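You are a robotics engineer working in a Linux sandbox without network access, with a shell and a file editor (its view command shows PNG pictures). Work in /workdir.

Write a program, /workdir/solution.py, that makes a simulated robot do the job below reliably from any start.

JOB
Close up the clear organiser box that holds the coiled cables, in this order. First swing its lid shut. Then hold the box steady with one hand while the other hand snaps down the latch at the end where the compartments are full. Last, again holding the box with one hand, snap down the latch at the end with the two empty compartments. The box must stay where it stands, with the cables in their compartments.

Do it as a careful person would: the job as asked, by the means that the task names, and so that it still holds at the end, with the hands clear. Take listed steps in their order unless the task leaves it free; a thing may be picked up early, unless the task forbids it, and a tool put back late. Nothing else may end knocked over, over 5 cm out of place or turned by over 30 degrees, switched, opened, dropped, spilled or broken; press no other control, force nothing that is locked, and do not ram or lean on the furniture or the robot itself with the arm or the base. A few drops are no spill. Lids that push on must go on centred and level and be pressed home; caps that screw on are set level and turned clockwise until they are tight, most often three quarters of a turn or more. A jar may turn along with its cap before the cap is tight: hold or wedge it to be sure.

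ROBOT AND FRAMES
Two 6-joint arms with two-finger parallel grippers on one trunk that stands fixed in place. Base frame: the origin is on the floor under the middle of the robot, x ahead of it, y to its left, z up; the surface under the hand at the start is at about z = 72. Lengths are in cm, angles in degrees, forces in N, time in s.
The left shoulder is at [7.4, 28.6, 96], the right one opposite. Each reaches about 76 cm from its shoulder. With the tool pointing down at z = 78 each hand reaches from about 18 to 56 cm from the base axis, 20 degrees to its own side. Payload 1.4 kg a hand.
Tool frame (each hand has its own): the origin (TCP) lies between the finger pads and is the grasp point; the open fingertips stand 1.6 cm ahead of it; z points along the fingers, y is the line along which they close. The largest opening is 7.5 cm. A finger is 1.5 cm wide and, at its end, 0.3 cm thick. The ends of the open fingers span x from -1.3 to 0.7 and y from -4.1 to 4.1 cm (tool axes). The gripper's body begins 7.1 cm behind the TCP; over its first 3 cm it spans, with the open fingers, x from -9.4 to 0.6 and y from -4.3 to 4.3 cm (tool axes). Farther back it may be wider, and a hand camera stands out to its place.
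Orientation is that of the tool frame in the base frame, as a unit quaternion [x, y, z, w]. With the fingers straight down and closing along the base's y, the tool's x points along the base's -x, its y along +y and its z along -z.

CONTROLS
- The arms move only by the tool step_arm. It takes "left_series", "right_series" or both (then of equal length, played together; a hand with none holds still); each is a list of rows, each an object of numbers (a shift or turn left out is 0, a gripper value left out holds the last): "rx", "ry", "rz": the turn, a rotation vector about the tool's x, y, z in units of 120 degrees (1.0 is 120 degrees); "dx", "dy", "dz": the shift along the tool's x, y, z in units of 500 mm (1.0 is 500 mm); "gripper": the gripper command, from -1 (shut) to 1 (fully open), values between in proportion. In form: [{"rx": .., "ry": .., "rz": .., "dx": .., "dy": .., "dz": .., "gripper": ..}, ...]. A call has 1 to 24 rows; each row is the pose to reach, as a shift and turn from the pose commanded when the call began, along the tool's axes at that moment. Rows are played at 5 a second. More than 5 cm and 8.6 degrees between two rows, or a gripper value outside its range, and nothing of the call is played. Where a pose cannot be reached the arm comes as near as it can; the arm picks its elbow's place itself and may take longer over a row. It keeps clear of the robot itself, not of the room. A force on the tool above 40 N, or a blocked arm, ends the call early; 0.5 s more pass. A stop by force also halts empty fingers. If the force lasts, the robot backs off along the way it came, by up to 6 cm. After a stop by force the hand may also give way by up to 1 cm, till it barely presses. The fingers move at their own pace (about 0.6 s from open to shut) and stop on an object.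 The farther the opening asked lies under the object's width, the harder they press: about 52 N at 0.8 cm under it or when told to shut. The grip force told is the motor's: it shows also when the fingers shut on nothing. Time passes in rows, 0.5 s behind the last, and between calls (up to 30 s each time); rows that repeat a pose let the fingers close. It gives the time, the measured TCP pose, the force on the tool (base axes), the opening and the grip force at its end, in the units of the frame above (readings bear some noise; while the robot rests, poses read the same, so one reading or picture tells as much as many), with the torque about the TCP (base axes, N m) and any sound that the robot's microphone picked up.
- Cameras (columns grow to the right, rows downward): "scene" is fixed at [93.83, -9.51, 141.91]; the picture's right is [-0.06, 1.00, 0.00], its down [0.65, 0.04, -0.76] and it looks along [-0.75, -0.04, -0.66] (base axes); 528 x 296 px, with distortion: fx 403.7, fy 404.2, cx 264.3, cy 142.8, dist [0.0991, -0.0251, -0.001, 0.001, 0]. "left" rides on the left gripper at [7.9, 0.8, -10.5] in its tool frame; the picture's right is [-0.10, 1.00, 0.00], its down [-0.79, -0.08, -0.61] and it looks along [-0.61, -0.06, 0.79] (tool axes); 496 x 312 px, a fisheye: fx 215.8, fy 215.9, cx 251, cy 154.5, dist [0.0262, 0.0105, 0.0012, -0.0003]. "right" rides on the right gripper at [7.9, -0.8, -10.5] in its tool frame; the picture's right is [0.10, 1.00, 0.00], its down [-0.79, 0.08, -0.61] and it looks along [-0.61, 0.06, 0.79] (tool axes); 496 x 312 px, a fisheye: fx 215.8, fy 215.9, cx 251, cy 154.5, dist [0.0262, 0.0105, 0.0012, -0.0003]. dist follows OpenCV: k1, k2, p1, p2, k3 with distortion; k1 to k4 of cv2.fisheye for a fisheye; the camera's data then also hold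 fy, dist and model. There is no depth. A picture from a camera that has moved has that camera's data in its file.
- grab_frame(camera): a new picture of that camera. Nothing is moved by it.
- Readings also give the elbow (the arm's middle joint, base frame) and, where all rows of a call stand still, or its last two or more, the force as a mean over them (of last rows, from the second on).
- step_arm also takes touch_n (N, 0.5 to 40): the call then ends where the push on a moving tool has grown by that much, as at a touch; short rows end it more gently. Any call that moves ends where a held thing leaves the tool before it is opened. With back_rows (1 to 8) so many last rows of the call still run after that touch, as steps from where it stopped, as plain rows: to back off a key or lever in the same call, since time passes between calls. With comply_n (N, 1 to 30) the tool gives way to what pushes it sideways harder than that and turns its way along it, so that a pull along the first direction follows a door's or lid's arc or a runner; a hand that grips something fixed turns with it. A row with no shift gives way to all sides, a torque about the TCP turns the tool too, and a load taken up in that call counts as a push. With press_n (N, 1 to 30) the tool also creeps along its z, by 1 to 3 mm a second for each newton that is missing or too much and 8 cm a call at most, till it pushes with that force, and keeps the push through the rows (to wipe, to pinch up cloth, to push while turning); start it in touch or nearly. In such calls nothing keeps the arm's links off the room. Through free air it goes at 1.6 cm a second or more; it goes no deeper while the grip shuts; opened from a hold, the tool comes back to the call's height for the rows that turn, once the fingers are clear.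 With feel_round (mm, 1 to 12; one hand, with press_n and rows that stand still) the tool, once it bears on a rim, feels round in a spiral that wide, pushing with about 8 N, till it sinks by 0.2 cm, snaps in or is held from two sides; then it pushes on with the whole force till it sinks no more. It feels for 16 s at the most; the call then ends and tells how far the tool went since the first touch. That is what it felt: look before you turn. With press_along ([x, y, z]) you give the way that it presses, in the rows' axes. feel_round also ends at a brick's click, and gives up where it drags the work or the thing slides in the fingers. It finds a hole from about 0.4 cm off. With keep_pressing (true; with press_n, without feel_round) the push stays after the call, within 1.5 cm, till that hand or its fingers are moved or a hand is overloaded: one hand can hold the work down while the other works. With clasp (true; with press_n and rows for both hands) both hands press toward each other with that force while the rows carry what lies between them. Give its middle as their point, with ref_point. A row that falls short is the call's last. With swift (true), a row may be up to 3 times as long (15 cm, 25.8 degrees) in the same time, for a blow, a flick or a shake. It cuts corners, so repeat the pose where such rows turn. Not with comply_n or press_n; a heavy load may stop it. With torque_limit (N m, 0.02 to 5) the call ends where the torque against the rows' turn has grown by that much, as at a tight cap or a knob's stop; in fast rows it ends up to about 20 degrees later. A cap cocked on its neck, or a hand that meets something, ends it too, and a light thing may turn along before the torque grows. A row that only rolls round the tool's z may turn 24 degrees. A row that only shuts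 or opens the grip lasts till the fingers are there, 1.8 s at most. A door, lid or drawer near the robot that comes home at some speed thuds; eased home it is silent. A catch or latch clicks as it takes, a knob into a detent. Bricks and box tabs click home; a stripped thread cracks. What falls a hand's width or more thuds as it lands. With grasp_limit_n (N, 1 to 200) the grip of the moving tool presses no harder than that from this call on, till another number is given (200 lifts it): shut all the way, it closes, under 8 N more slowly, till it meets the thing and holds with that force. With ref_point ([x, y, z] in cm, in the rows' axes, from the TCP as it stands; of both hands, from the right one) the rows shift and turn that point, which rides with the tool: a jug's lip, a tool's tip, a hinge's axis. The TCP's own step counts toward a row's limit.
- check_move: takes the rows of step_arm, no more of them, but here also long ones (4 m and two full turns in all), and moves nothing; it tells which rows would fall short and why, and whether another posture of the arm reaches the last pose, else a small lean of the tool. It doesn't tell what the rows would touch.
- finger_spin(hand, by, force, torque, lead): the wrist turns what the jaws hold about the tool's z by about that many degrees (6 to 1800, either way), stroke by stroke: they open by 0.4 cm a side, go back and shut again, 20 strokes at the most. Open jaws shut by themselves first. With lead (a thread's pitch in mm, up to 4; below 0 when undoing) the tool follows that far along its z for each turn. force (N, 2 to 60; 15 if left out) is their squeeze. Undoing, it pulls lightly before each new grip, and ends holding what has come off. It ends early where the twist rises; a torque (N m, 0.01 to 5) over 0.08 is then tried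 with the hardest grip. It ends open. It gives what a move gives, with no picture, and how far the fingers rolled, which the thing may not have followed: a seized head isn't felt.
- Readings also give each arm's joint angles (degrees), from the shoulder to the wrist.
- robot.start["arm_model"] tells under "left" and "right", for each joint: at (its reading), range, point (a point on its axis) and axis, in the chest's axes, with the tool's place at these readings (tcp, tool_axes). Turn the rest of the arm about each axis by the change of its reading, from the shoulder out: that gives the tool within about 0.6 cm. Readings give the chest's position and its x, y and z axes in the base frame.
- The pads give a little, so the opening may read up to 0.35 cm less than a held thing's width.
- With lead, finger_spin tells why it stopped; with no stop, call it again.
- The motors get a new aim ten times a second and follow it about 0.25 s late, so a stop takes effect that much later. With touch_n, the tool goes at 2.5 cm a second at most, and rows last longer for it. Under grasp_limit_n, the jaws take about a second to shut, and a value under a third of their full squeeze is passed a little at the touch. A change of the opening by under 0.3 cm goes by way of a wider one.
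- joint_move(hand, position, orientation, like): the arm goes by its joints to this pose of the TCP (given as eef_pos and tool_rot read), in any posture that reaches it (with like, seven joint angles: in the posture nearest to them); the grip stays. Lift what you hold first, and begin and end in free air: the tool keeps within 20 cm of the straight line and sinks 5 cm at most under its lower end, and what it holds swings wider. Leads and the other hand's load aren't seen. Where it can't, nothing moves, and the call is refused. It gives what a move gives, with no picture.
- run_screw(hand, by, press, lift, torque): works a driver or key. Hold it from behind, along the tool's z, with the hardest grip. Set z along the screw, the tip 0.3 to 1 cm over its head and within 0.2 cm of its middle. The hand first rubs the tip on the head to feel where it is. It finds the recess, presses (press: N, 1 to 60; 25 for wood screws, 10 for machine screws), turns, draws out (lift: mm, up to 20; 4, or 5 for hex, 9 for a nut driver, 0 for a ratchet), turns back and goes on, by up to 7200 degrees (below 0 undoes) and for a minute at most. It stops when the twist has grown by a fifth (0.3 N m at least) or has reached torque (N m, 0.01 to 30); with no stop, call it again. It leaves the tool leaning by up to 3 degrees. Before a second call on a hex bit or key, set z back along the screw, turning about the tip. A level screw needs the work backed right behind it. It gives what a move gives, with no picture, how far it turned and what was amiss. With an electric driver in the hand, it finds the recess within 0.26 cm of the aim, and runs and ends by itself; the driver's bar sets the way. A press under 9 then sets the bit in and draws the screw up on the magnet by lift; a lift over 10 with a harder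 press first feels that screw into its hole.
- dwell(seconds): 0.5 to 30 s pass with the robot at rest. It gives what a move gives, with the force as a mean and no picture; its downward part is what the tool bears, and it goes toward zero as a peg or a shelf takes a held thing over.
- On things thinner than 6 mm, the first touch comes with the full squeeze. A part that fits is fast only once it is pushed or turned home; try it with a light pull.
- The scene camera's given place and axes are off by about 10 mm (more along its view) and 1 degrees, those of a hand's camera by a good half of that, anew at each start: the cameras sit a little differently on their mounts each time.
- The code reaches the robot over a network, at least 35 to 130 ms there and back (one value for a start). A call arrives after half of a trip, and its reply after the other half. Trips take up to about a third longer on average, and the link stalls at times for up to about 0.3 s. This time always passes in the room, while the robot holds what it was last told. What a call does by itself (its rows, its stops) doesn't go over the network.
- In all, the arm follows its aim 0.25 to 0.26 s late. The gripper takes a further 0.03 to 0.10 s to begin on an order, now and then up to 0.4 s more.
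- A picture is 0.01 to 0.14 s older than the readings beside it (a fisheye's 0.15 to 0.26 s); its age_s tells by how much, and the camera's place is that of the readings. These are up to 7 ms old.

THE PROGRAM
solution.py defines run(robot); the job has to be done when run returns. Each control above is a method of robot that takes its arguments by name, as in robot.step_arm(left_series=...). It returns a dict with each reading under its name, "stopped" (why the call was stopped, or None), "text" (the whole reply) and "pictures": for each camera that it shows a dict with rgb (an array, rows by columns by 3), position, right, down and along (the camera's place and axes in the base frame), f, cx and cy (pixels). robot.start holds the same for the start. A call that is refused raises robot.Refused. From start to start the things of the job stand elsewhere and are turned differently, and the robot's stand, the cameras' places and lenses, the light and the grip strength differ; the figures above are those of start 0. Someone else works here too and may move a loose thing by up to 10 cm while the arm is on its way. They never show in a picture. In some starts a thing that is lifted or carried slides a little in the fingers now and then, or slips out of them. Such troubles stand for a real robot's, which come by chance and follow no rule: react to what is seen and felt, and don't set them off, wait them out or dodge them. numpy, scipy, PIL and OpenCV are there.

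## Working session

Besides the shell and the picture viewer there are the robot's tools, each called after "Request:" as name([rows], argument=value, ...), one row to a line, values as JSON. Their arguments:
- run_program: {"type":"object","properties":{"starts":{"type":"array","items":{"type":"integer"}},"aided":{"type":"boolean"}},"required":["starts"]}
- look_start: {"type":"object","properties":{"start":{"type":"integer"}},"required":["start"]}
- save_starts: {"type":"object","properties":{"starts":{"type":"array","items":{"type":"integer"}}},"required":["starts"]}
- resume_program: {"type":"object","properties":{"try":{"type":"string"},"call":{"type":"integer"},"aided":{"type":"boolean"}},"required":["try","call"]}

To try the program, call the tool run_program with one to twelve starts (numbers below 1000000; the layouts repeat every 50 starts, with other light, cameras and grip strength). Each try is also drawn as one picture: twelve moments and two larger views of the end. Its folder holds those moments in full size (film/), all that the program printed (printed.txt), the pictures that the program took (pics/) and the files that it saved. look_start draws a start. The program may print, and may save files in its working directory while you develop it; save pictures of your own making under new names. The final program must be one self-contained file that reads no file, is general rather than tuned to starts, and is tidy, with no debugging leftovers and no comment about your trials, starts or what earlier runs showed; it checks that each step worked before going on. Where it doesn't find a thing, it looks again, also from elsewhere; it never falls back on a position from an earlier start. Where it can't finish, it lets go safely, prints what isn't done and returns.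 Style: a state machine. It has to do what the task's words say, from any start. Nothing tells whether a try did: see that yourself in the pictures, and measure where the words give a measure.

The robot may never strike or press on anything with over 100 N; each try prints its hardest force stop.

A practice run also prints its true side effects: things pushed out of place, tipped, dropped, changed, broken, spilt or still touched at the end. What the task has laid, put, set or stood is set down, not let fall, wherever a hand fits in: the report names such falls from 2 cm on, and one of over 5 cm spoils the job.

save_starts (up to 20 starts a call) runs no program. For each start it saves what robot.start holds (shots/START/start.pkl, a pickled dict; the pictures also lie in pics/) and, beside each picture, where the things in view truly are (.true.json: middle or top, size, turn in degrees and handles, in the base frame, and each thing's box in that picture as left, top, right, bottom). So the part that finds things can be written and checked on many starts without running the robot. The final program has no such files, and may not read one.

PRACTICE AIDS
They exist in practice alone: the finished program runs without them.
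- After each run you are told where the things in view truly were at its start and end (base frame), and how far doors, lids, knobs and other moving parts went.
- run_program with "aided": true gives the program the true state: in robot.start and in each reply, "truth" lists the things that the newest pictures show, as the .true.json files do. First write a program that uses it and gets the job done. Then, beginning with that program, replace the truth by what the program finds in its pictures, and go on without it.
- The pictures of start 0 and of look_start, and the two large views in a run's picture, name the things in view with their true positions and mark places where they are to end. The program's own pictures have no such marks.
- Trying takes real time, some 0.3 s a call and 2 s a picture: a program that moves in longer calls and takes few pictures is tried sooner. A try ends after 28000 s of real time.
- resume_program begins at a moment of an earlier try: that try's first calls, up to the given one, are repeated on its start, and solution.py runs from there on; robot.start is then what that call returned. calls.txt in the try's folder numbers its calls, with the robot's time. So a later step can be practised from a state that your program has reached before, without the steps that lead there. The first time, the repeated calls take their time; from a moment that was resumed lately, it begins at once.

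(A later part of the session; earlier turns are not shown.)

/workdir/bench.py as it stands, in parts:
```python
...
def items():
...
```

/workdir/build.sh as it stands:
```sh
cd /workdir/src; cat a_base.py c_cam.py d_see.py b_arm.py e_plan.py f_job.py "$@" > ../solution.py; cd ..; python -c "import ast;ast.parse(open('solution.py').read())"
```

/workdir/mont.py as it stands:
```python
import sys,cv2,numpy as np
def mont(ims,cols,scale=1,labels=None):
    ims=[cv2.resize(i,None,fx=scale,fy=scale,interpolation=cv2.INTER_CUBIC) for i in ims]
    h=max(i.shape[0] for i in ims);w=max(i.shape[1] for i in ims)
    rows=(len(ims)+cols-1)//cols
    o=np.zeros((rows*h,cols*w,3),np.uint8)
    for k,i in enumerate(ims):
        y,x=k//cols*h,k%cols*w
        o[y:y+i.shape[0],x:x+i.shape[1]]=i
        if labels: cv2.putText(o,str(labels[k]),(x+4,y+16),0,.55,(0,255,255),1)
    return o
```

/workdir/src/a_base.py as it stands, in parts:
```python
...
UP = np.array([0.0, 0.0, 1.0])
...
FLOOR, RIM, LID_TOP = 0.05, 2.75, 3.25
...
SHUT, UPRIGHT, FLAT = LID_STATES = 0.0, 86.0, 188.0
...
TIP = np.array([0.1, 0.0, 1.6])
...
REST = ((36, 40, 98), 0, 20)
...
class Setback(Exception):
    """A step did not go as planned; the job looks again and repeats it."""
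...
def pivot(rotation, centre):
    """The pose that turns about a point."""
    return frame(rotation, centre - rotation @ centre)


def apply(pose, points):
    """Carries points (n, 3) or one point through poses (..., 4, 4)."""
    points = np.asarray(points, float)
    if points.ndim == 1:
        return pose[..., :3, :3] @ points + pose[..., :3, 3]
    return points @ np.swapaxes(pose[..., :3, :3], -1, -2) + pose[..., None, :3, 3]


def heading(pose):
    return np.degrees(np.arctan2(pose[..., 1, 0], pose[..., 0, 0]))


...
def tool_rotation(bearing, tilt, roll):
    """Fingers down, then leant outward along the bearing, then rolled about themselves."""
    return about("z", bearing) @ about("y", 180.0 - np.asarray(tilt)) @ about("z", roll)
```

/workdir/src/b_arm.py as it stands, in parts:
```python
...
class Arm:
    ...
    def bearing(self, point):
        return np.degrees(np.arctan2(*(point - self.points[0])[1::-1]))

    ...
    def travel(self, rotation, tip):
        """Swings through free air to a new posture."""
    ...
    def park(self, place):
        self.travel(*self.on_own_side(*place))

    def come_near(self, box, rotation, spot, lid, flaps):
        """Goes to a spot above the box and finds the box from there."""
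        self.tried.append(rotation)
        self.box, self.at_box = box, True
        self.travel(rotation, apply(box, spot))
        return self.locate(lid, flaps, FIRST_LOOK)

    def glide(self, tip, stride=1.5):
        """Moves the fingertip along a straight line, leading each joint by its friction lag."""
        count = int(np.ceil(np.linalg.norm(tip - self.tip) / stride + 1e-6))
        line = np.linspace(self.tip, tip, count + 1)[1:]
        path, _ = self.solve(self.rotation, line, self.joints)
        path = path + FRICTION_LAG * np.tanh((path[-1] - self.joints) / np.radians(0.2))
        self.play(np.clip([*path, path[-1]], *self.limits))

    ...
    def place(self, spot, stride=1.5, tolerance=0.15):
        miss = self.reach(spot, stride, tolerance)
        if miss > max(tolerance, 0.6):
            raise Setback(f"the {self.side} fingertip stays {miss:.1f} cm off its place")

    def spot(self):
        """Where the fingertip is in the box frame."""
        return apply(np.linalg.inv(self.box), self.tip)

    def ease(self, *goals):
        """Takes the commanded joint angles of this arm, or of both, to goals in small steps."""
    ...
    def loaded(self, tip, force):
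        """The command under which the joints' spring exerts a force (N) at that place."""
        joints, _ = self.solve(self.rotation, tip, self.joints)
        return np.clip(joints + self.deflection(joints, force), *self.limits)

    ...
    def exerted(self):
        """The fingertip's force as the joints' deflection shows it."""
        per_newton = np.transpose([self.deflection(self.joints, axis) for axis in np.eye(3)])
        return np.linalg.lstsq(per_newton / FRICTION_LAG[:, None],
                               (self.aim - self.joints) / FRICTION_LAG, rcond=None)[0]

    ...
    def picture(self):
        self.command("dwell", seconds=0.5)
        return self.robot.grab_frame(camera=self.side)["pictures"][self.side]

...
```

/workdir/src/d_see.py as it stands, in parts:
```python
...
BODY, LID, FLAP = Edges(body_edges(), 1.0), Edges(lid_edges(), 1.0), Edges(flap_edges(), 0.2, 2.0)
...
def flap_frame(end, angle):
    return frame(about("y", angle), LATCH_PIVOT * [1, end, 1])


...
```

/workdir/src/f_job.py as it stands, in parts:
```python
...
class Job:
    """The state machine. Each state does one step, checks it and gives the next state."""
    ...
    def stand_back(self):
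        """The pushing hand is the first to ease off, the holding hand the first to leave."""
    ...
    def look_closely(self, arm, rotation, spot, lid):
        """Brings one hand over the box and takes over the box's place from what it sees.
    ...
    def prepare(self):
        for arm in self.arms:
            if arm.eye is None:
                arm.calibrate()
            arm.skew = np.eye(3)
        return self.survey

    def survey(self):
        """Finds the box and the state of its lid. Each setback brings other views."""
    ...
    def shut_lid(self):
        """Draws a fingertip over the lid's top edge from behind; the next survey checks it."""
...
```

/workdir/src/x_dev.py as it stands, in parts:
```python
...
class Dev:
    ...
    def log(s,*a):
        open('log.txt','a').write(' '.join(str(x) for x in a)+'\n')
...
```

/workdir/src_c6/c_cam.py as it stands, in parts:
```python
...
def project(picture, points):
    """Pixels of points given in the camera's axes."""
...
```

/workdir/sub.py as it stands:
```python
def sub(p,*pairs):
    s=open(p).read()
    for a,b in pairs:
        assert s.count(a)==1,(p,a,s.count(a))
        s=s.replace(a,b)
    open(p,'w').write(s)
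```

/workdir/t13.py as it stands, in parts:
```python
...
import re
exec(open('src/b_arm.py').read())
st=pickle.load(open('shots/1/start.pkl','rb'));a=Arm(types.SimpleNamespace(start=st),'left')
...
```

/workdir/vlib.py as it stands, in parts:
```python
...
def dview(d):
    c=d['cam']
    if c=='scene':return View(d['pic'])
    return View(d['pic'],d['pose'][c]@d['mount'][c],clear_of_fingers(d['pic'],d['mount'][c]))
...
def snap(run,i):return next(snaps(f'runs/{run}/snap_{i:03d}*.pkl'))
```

```bash
cd /workdir && python lg.py 027
```

```text
#### 027_start51
thud > == survey 20.2 [0, 88, 88] d[0. 0.] 0 p0,0,0 [47.62 17.1 ] -14.1 true [47.63 16.14] -15.0 lid 0 full 0.42
7r:0.36 8r:0.37 vs[-0.66, 1.48, 1.01] 9l:0.52 click fold[0, 16.0, 88][-7.54 5.61 1.54] click 10l:0.50 > BULGE 0.38 cam [-6.5 8.71 21.77] [0, 0, 88] d[0.03 -0.1 ] 0 p0,0,-1
11r:0.41 12r:0.39 13l:0.52 click fold[0, 0, 16.0][-7.65 -5.79 1.18] click 14l:0.44 > BULGE 0.30 cam [-6.5 -6.04 22.02] [0, 0, 0] d[-0.07 -0.12] 1 p-1,-1,-2
  END 145.3 [0, 0, 0] d[-0.07 -0.12] 1 p-1,-1,-2
#### 027_start56
  == survey 20.3 [86.3, N, N] d[0. 0.] 0 p0 [49.34 7.48] -15.1 true [49.23 7.34] -15.0 lid 86.0 full 0.51
7l:0.52 vs[1.94, -0.22, -0.09] thud > == survey 50.3 [0, 88, N] d[0. 0.] 0 p0,0,-1 [49.23 6.89] -14.7 true [49.23 7.34] -15.0 lid 0 full 0.68
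11l:0.42 12l:0.42 13r:0.40 click fold[0, 88, 88][-7.65 5.57 1.12] 14l:0.47 > BULGE 0.60 cam [-11.24 10.15 19.82] [0, 16.0, 88] d[1.18 0.19] -5 p-6,-7,-8
  !! the latch is not surely snapped; it stands out 0.6 cm
  == survey 124.9 [0, 16.0, 88] d[1.18 0.19] -5 p-6,-7,-8 [49.68 6.21] -18.9 true [50.43 7.22] -20.0 lid 0 full 0.75
18l:0.42 19l:0.42 20r:0.39 fold[0, 16.0, 87.9][-7.6 5.58 1.4 ] click 21l:0.48 > BULGE 0.30 cam [-8.9 10.15 18.36] [0, 0, 87.9] d[1.18 0.19] -5 p-6,-8,-10
22l:0.48 23l:0.46 24r:0.41 click fold[0, 0, 16.0][-7.66 -5.61 1.2 ] click 25l:0.45 > BULGE 0.35 cam [-6.5 -12.68 19.18] [0, 0, 0] d[1.16 0.29] -6 p-8,-9,-12
  END 252.6 [0, 0, 0] d[1.16 0.29] -6 p-8,-9,-12
#### 027_start64
  == survey 21.4 [86.2, N, N] d[0. 0.] 0 p0,0 [54.01 -3.29] 29.9 true [54.11 -3.58] 30.0 lid 86.0 full 0.93
7l:0.44 vs[-0.61, -2.02, 1.03] 8r:0.63 vs[1.48, 0.67, 1.16] thud > == survey 61.7 [0, 92.6, 88] d[0. 0.] 0 p0,-1,0 [53.97 -3.51] 29.6 true [54.11 -3.58] 30.0 lid 0 full 1.50
12r:0.46 13r:0.44 14l:0.41 click fold[0, 16.0, 88][-7.67 5.6 1.28] click 15l:0.50 > BULGE 0.30 cam [-6.49 5.78 19.86] [0, 0, 88] d[-0.14 -0.04] 0 p-1,-2,-2
16r:0.40 17r:0.40 18l:0.41 click fold[0, 0, 15.8][-7.51 -5.55 1.34] click 19r:0.48 > BULGE 0.38 cam [-6.5 -10.1 19.23] [0, 0, 0] d[-0.05 -0.09] 0 p0,-3,-4
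  END 185.2 [0, 0, 0] d[-0.05 -0.09] 0 p0,-3,-4
#### 027_start66
  == survey 19.8 [86.5, N, N] d[0. 0.] 0 p0 [63.33 1.52] -14.6 true [62.43 1.24] -15.0 lid 86.0 full 0.85
7l:0.55 thud > == survey 49.3 [0, 88, N] d[0. 0.] 0 p0,0,-7 [63.27 1.53] -14.7 true [62.43 1.24] -15.0 lid 0 full 1.42
11l:0.41 12l:0.41 13r:0.34 click fold[0, 16.0, 88][-7.57 5.48 1.44] click 14l:0.42 > BULGE 0.23 cam [-8.79 9.05 19.55] [0, 0, 88] d[0.1 0.03] 0 p-1,-1,-13
15l:0.40 16l:0.37 17r:0.29 click fold[0, 0, 16.0][-7.46 -5.5 1.47] click 18r:0.44 > BULGE 0.25 cam [-8.87 0.62 16.72] [0, 0, 0] d[0.1 0.03] 0 p-1,-3,-15
  END 165.7 [0, 0, 0] d[0.1 0.03] 0 p-1,-3,-15
#### 027_start82
  == survey 20.6 [86.3, N, N] d[0. 0.] 0 p0,0,0 [48.92 14.89] -15.6 true [48.63 15.04] -15.0 lid 86.0 full 0.69
7l:0.53 thud > == survey 50.4 [0, 88, N] d[0. 0.] 0 p1,-1,0 [49.04 14.71] -16.2 true [48.63 15.04] -15.0 lid 0 full 1.09
11l:0.47 12l:0.45 13r:0.34 click fold[0, 88, 88.6][-7.54 5.45 1.4 ] click > !! the left arm was stopped: stopped in row 2 (right hand): the arm was blocked (hand on something outside); the commanded pose is now the m
  == survey 105.2 [0, 88, 88.6] d[0.1 0.03] 0 p-1,-2,-1 [48.91 14.52] -16.5 true [48.73 15.04] -15.0 lid 0 full 1.43
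17l:0.55 > BULGE 0.38 cam [-6.5 9.2 21.53] [0, 0, 88.6] d[0.1 0.03] 0 p-1,-2,-1
18l:0.45 19l:0.37 chg[0.54, -0.27, -0.07] 20r:0.46 click fold[0, 0, 16.0][-7.67 -5.53 1.51] 21l:0.45 > BULGE 0.73 cam [-8.6 -10.15 20.94] [0, 0, 16.0] d[0.1 0.03] 0 p-2,-2,-1
  !! the latch is not surely snapped; it stands out 0.7 cm
  == survey 193.3 [0, 0, 16.0] d[0.1 0.03] 0 p-2,-2,-1 [49.4 14.44] -17.2 true [48.73 15.04] -15.0 lid 0 full 2.01
25r:0.35 26r:0.35 chg[-0.05, 0.47, -0.7] 27l:0.46 > !! the fingertip does not get past the flap
fold[0, 0, 16.0][-8.31 -5.53 4.94] > == survey 282.1 [0, 0, 16.0] d[-0.03 0.1 ] 0 p-4,-2,-3 [49.03 14.59] -16.6 true [48.63 15.14] -15.0 lid 0 full 2.43
31r:0.45 32r:0.43 33l:0.48 fold[0, 0, 14.7][-7.72 -5.31 1.55] click 34l:0.44 > BULGE 0.35 cam [-6.5 -12.63 20.51] [0, 0, 0] d[0.1 0.03] 0 p-5,-3,-3
  END 354.9 [0, 0, 0] d[0.1 0.03] 0 p-5,-3,-3
#### 027_start88
  == survey 20.7 [86.3, N, N] d[0. -0.] 0 p0,0,0 [48.09 -13.67] -13.2 true [49.93 -12.46] -15.0 lid 86.0 full 0.96
7r:0.51 vs[-1.59, -0.17, 0.95] thud > == survey 50.9 [0, N, 88] d[0. -0.] 0 p0,0,0 [47.81 -13.68] -13.6 true [49.93 -12.46] -15.0 lid 0 full 1.44
11l:0.42 12l:0.46 13l:0.42 14r:0.51 click fold[0, 16.0, 88][-7.55 5.45 1.37] click 15l:0.47 > BULGE 0.30 cam [-8.49 8.99 20.31] [0, 0, 88] d[-0.03 0.09] -1 p-1,-1,-2
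16l:0.47 17l:0.46 18r:0.39 click fold[0, 0, 12.2][-7.37 -5.75 1.64] click 19r:0.51 > BULGE 0.36 cam [-6.5 0.32 18.11] [0, 0, 0] d[-0. -0.] -1 p-2,-3,-4
  END 196.0 [0, 0, 0] d[-0. -0.] -1 p-2,-3,-4
```

```bash
cd /workdir && cat > pr.py <<'E'
import sys,re
L=[re.sub(r'(?<![\d.])-?0\.0+(?!\d)','0',re.sub(r'\[ ','[',re.sub(' +',' ',l.strip()))) for l in open(f'runs/{sys.argv[1]}/log.txt')]
want=[int(x) for x in sys.argv[2].split(',')];k=0;on=False
for l in L:
    if l.startswith('== aim') :k+=1
    if k in want and l.startswith(('press','see','== hold','== fold','!!','step')):
        l=re.sub(r'(\d\.\d)\d',r'\1',l);l=re.sub(r' p-?\d+,\S+','',l).replace('press ','').replace('None','N');print(k,l[:135])
E
python pr.py 027_start56 1; python pr.py 027_start82 1,2,3
```

```text
1 see 13 right q 0.4 lid -0 u0.0 chg [-0.2 1.0 0.8] vs true [-0.2 0.8 0.8] skew [0.3 -2.5 0.7] tilt 50 e73
1 right [0, 88.0, 88.0] d[0. 0.] 0 [1.5 4.6 3.6 ] [0.2 0.6 -2.5 ]
1 right [0, 88.0, 88.0] d[0. 0.] 0 [1.6 4.8 3.4] [-0.4 -1.1 -4.5]
1 == hold_box 89.2 [0, 88.0, 88.0] d[0. 0.] 0 [1.5 4.6 3.6 ] [1.6 4.8 3.4] [-0.4 -1.1 -4.5]
1 step_arm 91.4 N ['heard: click']
1 == fold_flap 91.4 [0, 88.0, 88.0] d[0. 0.] 0 [-7.6 5.5 1.1]
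1 left [0, 88.0, 88.0] d[0. 0.] 0 [-7.6 5.6 1.1] [1.0 -0.1 -0.0] hold [1.4 4.8 3.4] [-0.7 -0.8 -5.0]
1 left [0, 88.0, 88.0] d[0. 0.] 0 [-7.5 5.7 1.1] [2.4 -0.5 -1.3] hold [1.1 4.9 3.4] [-0.7 -0.2 -6.1]
1 left [0, 88.0, 88.0] d[0. 0.] 0 [-7.5 5.7 1.1] [3.6 -0.6 -2.3] hold [0.7 4.9 3.4] [-1.2 -0.5 -6.0]
1 left [0, 88.0, 88.0] d[0. 0.] 0 [-7.4 5.8 1.1] [4.3 -0.5 -2.6] hold [0.3 5.0 3.3] [-1.1 0.0 -6.9]
1 left [0, 88.0, 88.0] d[0.1 0.1] -1 [-7.1 6.0 1.1] [4.3 -0.5 -1.6] hold [-0.2 5.2 3.3] [-1.4 -1.0 -6.7]
1 left [0, 88.0, 88.0] d[0.5 0.2] -3 [-6.6 6.3 1.2] [3.6 -0.5 -0.4] hold [-0.2 5.2 3.3] [-1.4 -1.0 -6.6]
1 left [0, 88.0, 88.0] d[0.7 0.2] -3 [-6.3 6.5 1.2] [4.3 -0.6 -1.1] hold [-0.3 5.2 3.3] [-1.3 -0.7 -6.9]
1 left [0, 88.0, 88.0] d[1.1 0.2] -5 [-5.6 7.0 1.4] [4.2 -1.1 -1.5] hold [-0.3 5.2 3.3] [-1.3 -0.8 -6.9 ]
1 left [0, 88.0, 88.0] d[1.1 0.1] -5 [-5.8 7.0 1.4 ] [0.3 -0.1 -0.1] hold [0.4 4.9 3.4] [1.3 -0.0 -7.0]
1 left [0, 88.0, 88.0] d[1.1 0.1] -5 [-5.8 7.0 1.3] [0.1 -0.0 -0.2]
1 right [0, 88.0, 88.0] d[1.1 0.1] -5 [0.5 5.1 3.7] [0.2 0.5 -0.7 ]
1 see 14 left q 0.4 lid -0 u0.1 chg [1.6 0.8 0.0] vs true [0.4 0.5 0.0] skew [0.3 1.2 -6.8] tilt 20 e99
1 !! the latch is not surely snapped; it stands out 0.6 cm
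1 see 18 left q 0.4 lid -0 u0.0 chg [0.6 0.8 -0.1] vs true [0.3 -0.3 -0.1] skew [-0.1 0.2 -2.4] tilt 30 e128
1 see 19 left q 0.4 lid -0 u0.0 chg [0.0 0.1 0.0] vs true [0.3 -0.1 -0.0] skew [-0.1 0. -2.4] tilt 30 e128
1 see 13 right q 0.3 lid -0 u0.0 chg [0.5 -0.3 -0.7] vs true [0.5 -0.4 -0.7] skew [-0. 5.9 -2.7] tilt 55 e60
1 right [0, 88.0, 88.6] d[0. 0.] 0 [-0.7 4.9 3.5] [0.2 0.4 -2.4]
1 right [0, 88.0, 88.6] d[0. 0.] 0 [-0.6 4.9 3.3] [0.1 0.4 -5.9]
1 == hold_box 84.8 [0, 88.0, 88.6] d[0. 0.] 0 [-0.7 4.9 3.5] [-0.6 4.9 3.3] [0.1 0.4 -5.9]
1 step_arm 87.0 N ['heard: click']
1 == fold_flap 87.0 [0, 88.0, 88.6] d[0. 0.] 0 [-7.5 5.4 1.4 ]
1 left [0, 88.0, 88.6] d[0. 0.] 0 [-7.4 5.4 1.4] [1.6 -0.1 -1.1] hold [-0.8 5.0 3.3] [-0.6 -0.4 -5.7]
1 left [0, 88.0, 88.6] d[0. 0.] 0 [-7.4 5.5 1.4 ] [2.4 -0.2 -1.7] hold [-1. 5.1 3.3] [-1.1 -0.6 -5.4]
1 left [0, 88.0, 88.6] d[0. 0.] 0 [-7.3 5.5 1.4 ] [3.4 -0.0 -2.1] hold [-1.0 5.1 3.3] [-1.9 -1.0 -5.6]
1 step_arm 91.6 stopped in row 2 (right hand): the arm was blocked (hand on something outside); the commanded pose is now the measured on
1 !! the left arm was stopped: stopped in row 2 (right hand): the arm was blocked (hand on something outside); the commanded pose is now 
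1 left [0, 88.0, 88.6] d[0.1 0.0] 0 [-7.2 5.6 1.3] [-0.1 0.0 0.1]
1 right [0, 88.0, 88.6] d[0.1 0.0] 0 [-0.8 5.2 3.5] [0.2 0.7 -0.2]
1 see 17 left q 0.5 lid 0 u0.0 chg [-0.7 0.3 0.0] vs true [-0.4 -0.0 0.0] skew [-0.3 -3.7 2.2] tilt 10 e66
1 see 18 left q 0.4 lid 0 u-0.0 chg [0.6 -0.9 -0.9] vs true [0.2 -1.0 -0.9] skew [1.4 -3.7 3.4] tilt 30 e142
1 see 19 left q 0.3 lid -0 u0.0 chg [0.5 -0.2 -0.0] vs true [0.7 -1.3 -1.0] skew [3.5 -3.3 4.8] tilt 30 e142
2 see 20 right q 0.4 lid -0 u0.0 chg [-0.3 0.6 -0.0] vs true [-0.0 -0.3 -0.0] skew [-2.5 3. -3.4] tilt 40 e57
2 right [0, 0, 88.6] d[0.1 0.0] 0 [1.4 -6.6 3.5] [-0.0 -0.0 -2.8]
2 right [0, 0, 88.6] d[0.1 0.0] 0 [1.5 -6.8 3.3] [-0.1 0.2 -7.7]
2 == hold_box 154.5 [0, 0, 88.6] d[0.1 0.0] 0 [1.4 -6.6 3.5] [1.5 -6.8 3.3] [-0.1 0.2 -7.7]
2 step_arm 156.7 N ['heard: click']
2 == fold_flap 156.7 [0, 0, 16.0] d[0.1 0.0] 0 [-7.6 -5.5 1.5]
2 left [0, 0, 15.9] d[0.1 0.0] 0 [-7.6 -5.5 1.5] [3.0 -1.3 -3.7] hold [1.4 -6.7 3.3] [-0.8 -0.2 -7.5]
2 left [0, 0, 15.9] d[0.1 0.0] 0 [-7.6 -5.5 1.5] [3.9 -1.3 -4.3] hold [1.3 -6.7 3.3] [-1.3 -0.1 -7.5]
2 left [0, 0, 15.8] d[0.1 0.0] 0 [-7.5 -5.4 1.5] [5.4 -1.7 -5.3] hold [1.2 -6.7 3.3] [-2.0 -0.4 -7.2]
2 left [0, 0, 15.7] d[0.1 0.0] 0 [-7.5 -5.4 1.5] [5.7 -1.3 -5.2] hold [1.2 -6.7 3.3] [-2.7 -0.2 -7.5]
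2 left [0, 0, 15.6] d[0.1 0.0] 0 [-7.5 -5.3 1.5] [7.2 -1.6 -6.5] hold [1.1 -6.7 3.3] [-3.2 0.0 -7.6]
2 left [0, 0, 15.4] d[0.1 0.0] 0 [-7.5 -5.3 1.5] [8.7 -2.1 -8.1] hold [1.1 -6.8 3.2] [-3.9 -0.1 -7.4]
2 left [0, 0, 15.2] d[0. 0.] 0 [-7.4 -5.3 1.5] [9.4 -1.8 -7.9] hold [1.1 -6.8 3.2] [-4.3 -0.4 -7.3 ]
2 left [0, 0, 15.2] d[0. 0.] 0 [-7.4 -5.2 1.5] [10.6 -2.0 -9. ] hold [1.1 -6.8 3.2] [-4.3 -0.4 -7.3 ]
2 left [0, 0, 15.1] d[0. 0.] 0 [-7.4 -5.2 1.5] [11.7 -2.1 -9.8] hold [1.0 -6.8 3.2] [-4.3 -0.4 -7.2]
2 left [0, 0, 15.0] d[0. 0.] 0 [-7.4 -5.2 1.5] [13.0 -2.3 -10.8] hold [1.0 -6.8 3.2] [-4.3 -0.4 -7.2]
2 left [0, 0, 15.5] d[0.1 0.0] 0 [-7.6 -5.4 1.5] [0.5 0.2 -0.5] hold [1.5 -6.7 3.3] [-0.2 -0.3 -7.4 ]
2 left [0, 0, 15.7] d[0.1 0.0] 0 [-7.6 -5.5 1.5] [-0.9 0.6 1.1]
2 right [0, 0, 15.9] d[0.1 0.0] 0 [1.5 -6.6 3.5] [0.1 0.2 -0.9]
2 see 21 left q 0.4 lid -0 u0.0 chg [0.1 0.7 -0.1 ] vs true [0.4 -0.3 -0.1 ] skew [2. -0.4 2.6] tilt 10 e74
2 !! the latch is not surely snapped; it stands out 0.7 cm
2 see 25 right q 0.3 lid -0 u0.0 chg [-0.6 0.1 -1.5] vs true [0.1 -0.2 -1.5] skew [-0.6 -2.7 -3.5] tilt 40 e95
2 see 26 right q 0.3 lid 0 u0.0 chg [-0.0 0.4 -0.7 ] vs true [0.1 0.1 -2.2] skew [-1.1 -5. -3.1] tilt 40 e96
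3 see 27 left q 0.4 lid -0 u0.0 chg [0.0 -0.1 0.0] vs true [0.1 -0.3 0.0] skew [1.9 -1.3 3.1] tilt 5 e61
3 left [0, 0, 16.0] d[0.1 0.0] 0 [-1.1 -0.1 3.5 ] [-0.2 0. -2.3]
3 left [0, 0, 16.0] d[0.1 0.0] 0 [-1.1 -0.3 3.3] [0.1 0.1 -11.9]
3 == hold_box 231.7 [0, 0, 16.0] d[0.1 0.0] 0 [-1.1 -0.1 3.5 ] [-1.1 -0.3 3.3] [0.1 0.1 -11.9]
3 !! the fingertip does not get past the flap
3 == fold_flap 267.8 [0, 0, 16.0] d[0. 0.] 0 [-8.3 -5.5 4.9]
3 right [0, 0, 16.0] d[0. 0.] 0 [-8.2 -5.5 4.8] [-0.1 -0.0 0.0]
3 left [0, 0, 16.0] d[-0.0 0.1 ] 0 [-1.1 -0.2 3.5] [0.0 -0.0 -0.7]
3 see 31 right q 0.4 lid -0 u0.0 chg [0.5 -0.4 -0.1] vs true [1.0 -0.9 -0.1] skew [1.2 -0.1 -2.9] tilt 35 e72
3 see 32 right q 0.4 lid -0 u0.0 chg [-0.0 0.0 -0.0] vs true [1.0 -0.8 -0.1] skew [1.2 -0. -2.7] tilt 35 e73
```

```bash
cd /workdir && cat > c7.py <<'E'
from vlib import *
run=sys.argv[1];ims=[]
def full(v,P,flaps,sc=1.6):
    im=v.picture['rgb'][:,:,::-1].astype(float);im=(255*np.clip(im/np.percentile(im,99.5),0,1)**.8).astype(np.uint8);im=cv2.resize(im,None,fx=sc,fy=sc,interpolation=cv2.INTER_CUBIC)
    for k,(e,p) in enumerate([(BODY,P),(LID,P)]+[(FLAP,P@flap_frame(*f)) for f in flaps.items()]):
        for q in project(v.picture,apply(p,e.points)):cv2.circle(im,tuple(np.round(((q+.5)*sc-.5)*4).astype(int).tolist()),4,[(0,0,255),(0,200,0),(255,0,0),(255,0,255)][k],-1,cv2.LINE_AA,2)
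    return im[:int(230*sc),int(60*sc):int(440*sc)]
for i in map(int,sys.argv[2].split(',')):
    d=snap(run,i);n=snap(run,i+1);c=d['cam'];v=dview(d);tip=apply(d['pose'][c],TIP)
    d2=n if n['cam']==c or n['tag']=='hold_box' else d
    P=np.linalg.inv(v.camera)@pivot(d2['skew'][c],tip)@d2['box'][c];ims.append(full(v,P,d['flaps']))
cv2.imwrite('v/a.png',mont(ims,int(sys.argv[3]) if len(sys.argv)>3 else 2,1,sys.argv[2].split(',')))
E
python c7.py 027_start82 18,19,25,26
```

```text
(no output)
```

View /workdir/v/a.png

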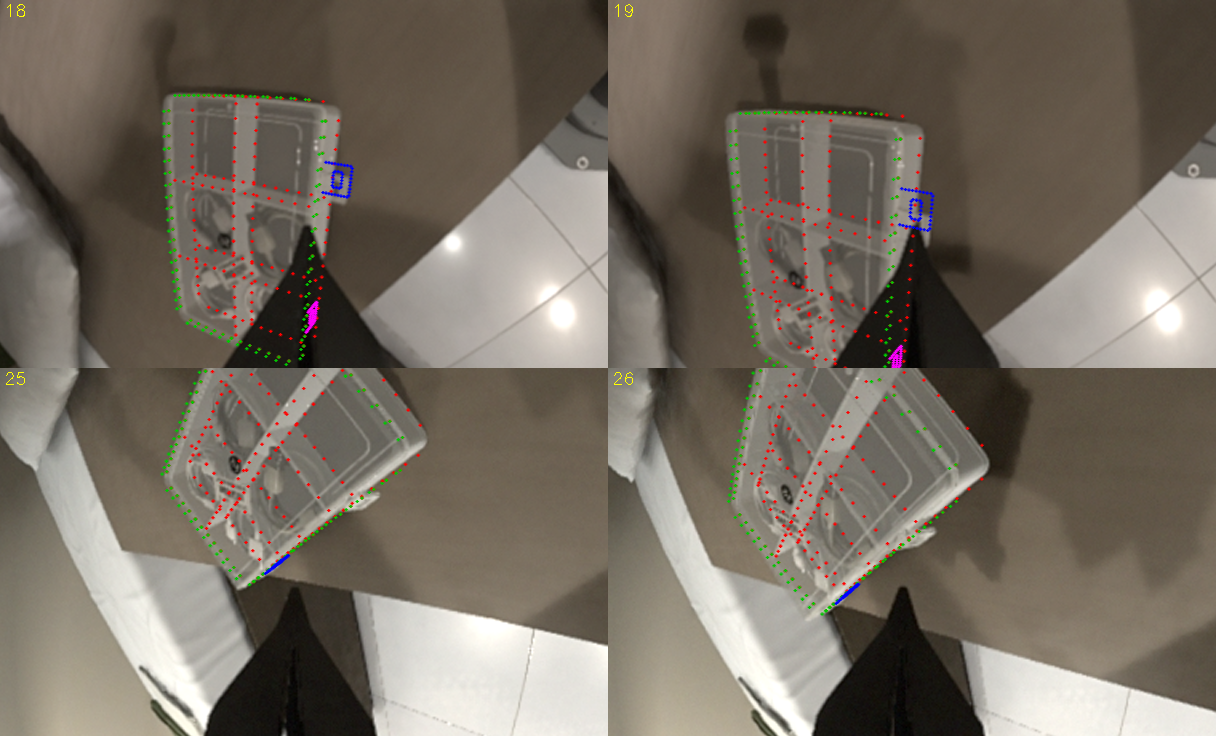

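```bash
cd /workdir && python - <<'E'
from sub import sub
sub('src/b_arm.py',('''    def spot(self):
''','''    def feel_for(self, spot):
        """Lowers the fingertip onto a spot of the lid. Gives how much higher than expected it is."""
        self.place(spot + 2.0 * UP, tolerance=0.3)
        for height in np.arange(1.0, -3.0, -0.5):
            self.glide(apply(self.box, spot + height * UP))
            if self.spot()[2] > spot[2] + height + 0.6:
                return self.spot()[2] - spot[2]
        raise Setback(f"the {self.side} fingertip does not find the lid")

    def spot(self):
'''))
E
cat > src/x_fric.py <<'E'


np.set_printoptions(precision=2,suppress=True,linewidth=200)
def run(robot):
    J=Job(robot);L,R=J.arms;J.prepare();J.survey();J.shut_lid();J.survey();box=J.box
    def tb(rep):
        for t in rep.get('truth') or []:
            if t['name']=='clear organiser box':return t['centre'][:2],t['yaw']
    L.park(REST)
    hold=np.array([0,-6.5,LID_TOP]);R.come_near(box,tool_rotation(R.bearing(apply(box,hold)),5,0),hold+9*UP,SHUT,J.flaps);R.way_out=[9*UP]
    print('feel',R.feel_for(hold));R.ease(R.loaded(R.tip,-12*UP))
    L.come_near(box,tool_rotation(-45,30,0),np.array([1,5,12.]),SHUT,J.flaps);Lb=L.box
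    for t,r in [(25,0),(40,0),(25,35),(40,35),(45,50),(25,70),(40,70),(50,70),(55,70),(50,90),(55,100),(40,90),(45,120),(35,180),(40,-35),(50,-70)]:
        rot=tool_rotation(heading(box)-65,t,r);sp=np.array([1.5,5.5,LID_TOP])
        try:
            L.travel(rot,apply(Lb,sp+8*UP));L.way_out=[8*UP]
            h=L.feel_for(sp);tip=L.tip;o=[]
            L.ease(L.loaded(tip,-5.5*UP));u0=L.spot()[0]
            for k in (1,2,3,4):
                L.ease(L.loaded(tip,-5.5*UP-k*box[:3,0]));e=L.exerted()@box[:3,:3];o.append('%.1f:%.2f'%(u0-L.spot()[0],np.hypot(*e[:2])/-e[2]))
            print(t,r,'h%.2f'%h,*o,'e%.0f'%np.degrees(L.joints[2]))
        except (Setback,robot.Refused) as e:print(t,r,str(e)[:90])
        try:
            L.ease(L.joints);L.glide(L.tip+8*UP,2.5)
        except (Setback,robot.Refused) as e:print('up',str(e)[:90])
    J.holder=R;L.way_out=[];J.stand_back()
E
sh build.sh x_fric.py
```

```text
(no output)
```

Request:
run_program(starts=[38], aided=true)

```text
start 38: the program crashed; ended at 68 s after 47 calls; force stops 0; side effects: cable box is still touched; picture: runs/028_start38/film.png
truly, at the start (base frame, cm): organiser box lid middle [56.4, -14.1, 81.3], turned to 86.3 degrees (shut 0.0, open 200.0); clear organiser box middle [49.7, -12.4, 73.3], turned -105.0 degrees; coiled ivory cable small plug middle [44.3, -11.8, 73.5], turned 160.0 degrees; coiled ivory cable wide plug middle [48.3, -12.2, 73.3], turned -166.0 degrees; coiled ivory cable middle [46.7, -11.4, 72.7]; back middle coiled white cable wide plug middle [51.5, -13.3, 73.4], turned 27.0 degrees; front left coiled white cable wide plug middle [47.1, -4.7, 73.4], turned 19.0 degrees; back middle coiled white cable middle [53.1, -13.5, 72.7]; back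 middle coiled white cable small plug middle [54.5, -11.6, 73.5], turned 28.0 degrees; front left coiled white cable middle [48.7, -5.4, 72.7]; back left coiled white cable wide plug middle [54.3, -8.3, 73.4], turned 113.0 degrees; front left coiled white cable small plug middle [50.5, -3.7, 73.4], turned 18.0 degrees; back left coiled white cable small plug middle [53.4, -4.8, 73.5], turned 112.0 degrees; back left coiled white cable middle [54.9, -6.5, 72.7]; right bench drawer middle [28.0, -27.8, 59.3], slid to 0.0 (shut 0.0, open 36.0)
truly, at the end (base frame, cm): organiser box lid middle [62.5, -15.7, 73.1], turned to 188.4 degrees (shut 0.0, open 200.0); clear organiser box middle [49.7, -12.3, 73.3], turned -105.0 degrees; back middle coiled white cable wide plug middle [51.5, -13.3, 73.4], turned 27.0 degrees; coiled ivory cable wide plug middle [48.3, -12.2, 73.3], turned -166.0 degrees; back middle coiled white cable middle [53.1, -13.5, 72.7]; coiled ivory cable middle [46.7, -11.4, 72.7]; coiled ivory cable small plug middle [44.3, -11.8, 73.5], turned 160.0 degrees; back middle coiled white cable small plug middle [54.5, -11.6, 73.4], turned 28.0 degrees; back left coiled white cable wide plug middle [54.3, -8.2, 73.4], turned 114.0 degrees; front left coiled white cable middle [48.7, -5.4, 72.7]; front left coiled white cable wide plug middle [47.1, -4.7, 73.4], turned 19.0 degrees; back left coiled white cable middle [54.8, -6.5, 72.7]; back left coiled white cable small plug middle [53.4, -4.7, 73.5], turned 111.0 degrees; front left coiled white cable small plug middle [50.5, -3.7, 73.4], turned 17.0 degrees; right bench drawer middle [28.0, -27.8, 59.3], slid to 0.0 (shut 0.0, open 36.0); red cable middle [65.5, -48.0, 72.2]
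truly, parts that move: organiser box lid turns from 0 (shut) to 200 (open) degrees: 86.3 at the start, 86.3 to 188.4 on the way, 188.4 at the end; right bench drawer slides from 0 (shut) to 360 (open) mm: 0 at the start, 0 to 0 on the way, 0 at the end; right organiser box latch turns from 0 (shut) to 110 (open) degrees: 88 at the start, 88 to 88 on the way, 88 at the end
feel -1.1635789704030657
Traceback (most recent call last):
  File "solution.py", line 1023, in run
    L.come_near(box,tool_rotation(-45,30,0),np.array([1,5,12.]),SHUT,J.flaps);Lb=L.box
    ~~~~~~~~~~~^^^^^^^^^^^^^^^^^^^^^^^^^^^^^^^^^^^^^^^^^^^^^^^^^^^^^^^^^^^^^^
  File "solution.py", line 554, in come_near
    self.travel(rotation, apply(box, spot))
    ~~~~~~~~~~~^^^^^^^^^^^^^^^^^^^^^^^^^^^^
  File "solution.py", line 539, in travel
    self.command("joint_move", hand=self.side, position=(tip - rotation @ TIP).tolist(),
    ~~~~~~~~~~~~^^^^^^^^^^^^^^^^^^^^^^^^^^^^^^^^^^^^^^^^^^^^^^^^^^^^^^^^^^^^^^^^^^^^^^^^
  File "solution.py", line 507, in command
    reply = getattr(self.robot, control)(**arguments)
Refused: it found no way there; nothing moved
```

```bash
cd /workdir && python - <<'E'
from sub import sub
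sub('src/x_fric.py',("J.prepare();J.survey();J.shut_lid();J.survey();box=J.box","s=J.prepare\n    while s!=J.aim_at_flap:s=s()\n    J.look_closely(R,tool_rotation(10,20,-90),np.array([0,-2,12.]),SHUT);J.stand_back();box=J.box"),
("L.come_near(box,tool_rotation(-45,30,0),np.array([1,5,12.]),SHUT,J.flaps)","L.come_near(box,tool_rotation(-70,35,0),np.array([1,7,11.]),SHUT,J.flaps)"),
("hold=np.array([0,-6.5,LID_TOP])","hold=np.array([0,-7.5,LID_TOP])"),("tool_rotation(R.bearing(apply(box,hold)),5,0)","tool_rotation(R.bearing(apply(box,hold))+40,15,0)"))
E
sh build.sh x_fric.py
```

```text
(no output)
```

Request:
run_program(starts=[63], aided=true)

```text
start 63: the program ran to its end; ended at 263 s after 195 calls; force stops 0; side effects: none; picture: runs/029_start63/film.png
truly, at the start (base frame, cm): organiser box lid middle [54.8, -8.7, 81.3], turned to 86.3 degrees (shut 0.0, open 200.0); clear organiser box middle [48.0, -6.9, 73.3], turned -105.0 degrees; coiled ivory cable small plug middle [42.6, -6.4, 73.5], turned 162.0 degrees; front left coiled white cable wide plug middle [45.5, 1.0, 73.4], turned 15.0 degrees; coiled ivory cable middle [45.1, -6.0, 72.7]; coiled ivory cable wide plug middle [46.6, -6.7, 73.4], turned -165.0 degrees; front left coiled white cable middle [47.0, 0.1, 72.7]; back middle coiled white cable wide plug middle [49.9, -7.8, 73.4], turned 25.0 degrees; front left coiled white cable small plug middle [48.9, 1.7, 73.3], turned 18.0 degrees; back middle coiled white cable middle [51.5, -8.0, 72.7]; back middle coiled white cable small plug middle [52.9, -6.2, 74.1], turned 26.0 degrees; back left coiled white cable small plug middle [51.7, 0.6, 73.7], turned 113.0 degrees; back left coiled white cable wide plug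 middle [52.9, -2.8, 74.2], turned 116.0 degrees; back left coiled white cable middle [53.2, -1.0, 72.8]; right bench drawer middle [24.5, -24.2, 59.3], slid to 0.0 (shut 0.0, open 36.0)
truly, at the end (base frame, cm): organiser box lid middle [48.4, -6.8, 75.3], turned to -0.0 degrees (shut 0.0, open 200.0); clear organiser box middle [48.2, -6.7, 73.3], turned -103.0 degrees; left organiser box latch middle [42.4, 0.3, 75.0], turned to 87.7 degrees (shut 0.0, open 110.0); red cable middle [62.0, -44.5, 72.2]; right white pillow middle [15.8, -73.2, 79.4]; coiled ivory cable small plug middle [42.8, -6.4, 73.5], turned 163.0 degrees
truly, parts that move: organiser box lid turns from 0 (shut) to 200 (open) degrees: 86.3 at the start, -0 to 86.3 on the way, -0 at the end; right bench drawer slides from 0 (shut) to 360 (open) mm: 0 at the start, 0 to 0 on the way, 0 at the end; right organiser box latch turns from 0 (shut) to 110 (open) degrees: 88 at the start, 87.7 to 88 on the way, 87.7 at the end; left bench drawer slides from 0 (shut) to 360 (open) mm: 0 at the start, 0 to 0 on the way, 0 at the end; left organiser box latch turns from 0 (shut) to 110 (open) degrees: 88 at the start, 87.7 to 88 on the way, 87.7 at the end
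feel 0.7743651478583757
25 0 the left fingertip stays 1.9 cm off its place
40 0 h0.79 0.1:0.22 0.2:0.39 0.4:0.56 0.5:0.69 e70
25 35 h0.96 0.0:0.11 0.2:0.23 0.2:0.34 0.3:0.62 e60
40 35 h0.96 0.1:0.15 0.2:0.39 0.3:0.55 0.4:0.74 e81
45 50 h1.07 0.1:0.25 0.3:0.36 0.4:0.56 0.4:0.81 e90
25 70 h0.73 0.2:0.12 0.3:0.28 0.3:0.51 0.6:0.47 e73
40 70 h0.93 0.1:0.22 0.2:0.41 0.3:0.50 0.4:0.67 e90
50 70 h1.11 0.1:0.18 0.2:0.29 0.6:0.10 0.7:0.18 e98
55 70 h1.17 0.1:0.19 0.3:0.18 0.5:0.32 0.5:0.47 e101
50 90 the left arm cannot reach its next posture
55 100 the left arm cannot reach its next posture
40 90 the left arm cannot reach its next posture
45 120 the left arm cannot reach its next posture
35 180 the left arm cannot reach its next posture
40 -35 h0.55 0.1:0.22 0.2:0.32 0.3:0.48 0.5:0.64 e62
50 -70 h0.47 0.3:0.12 0.9:0.09 1.6:0.12 2.2:0.13 e70
```

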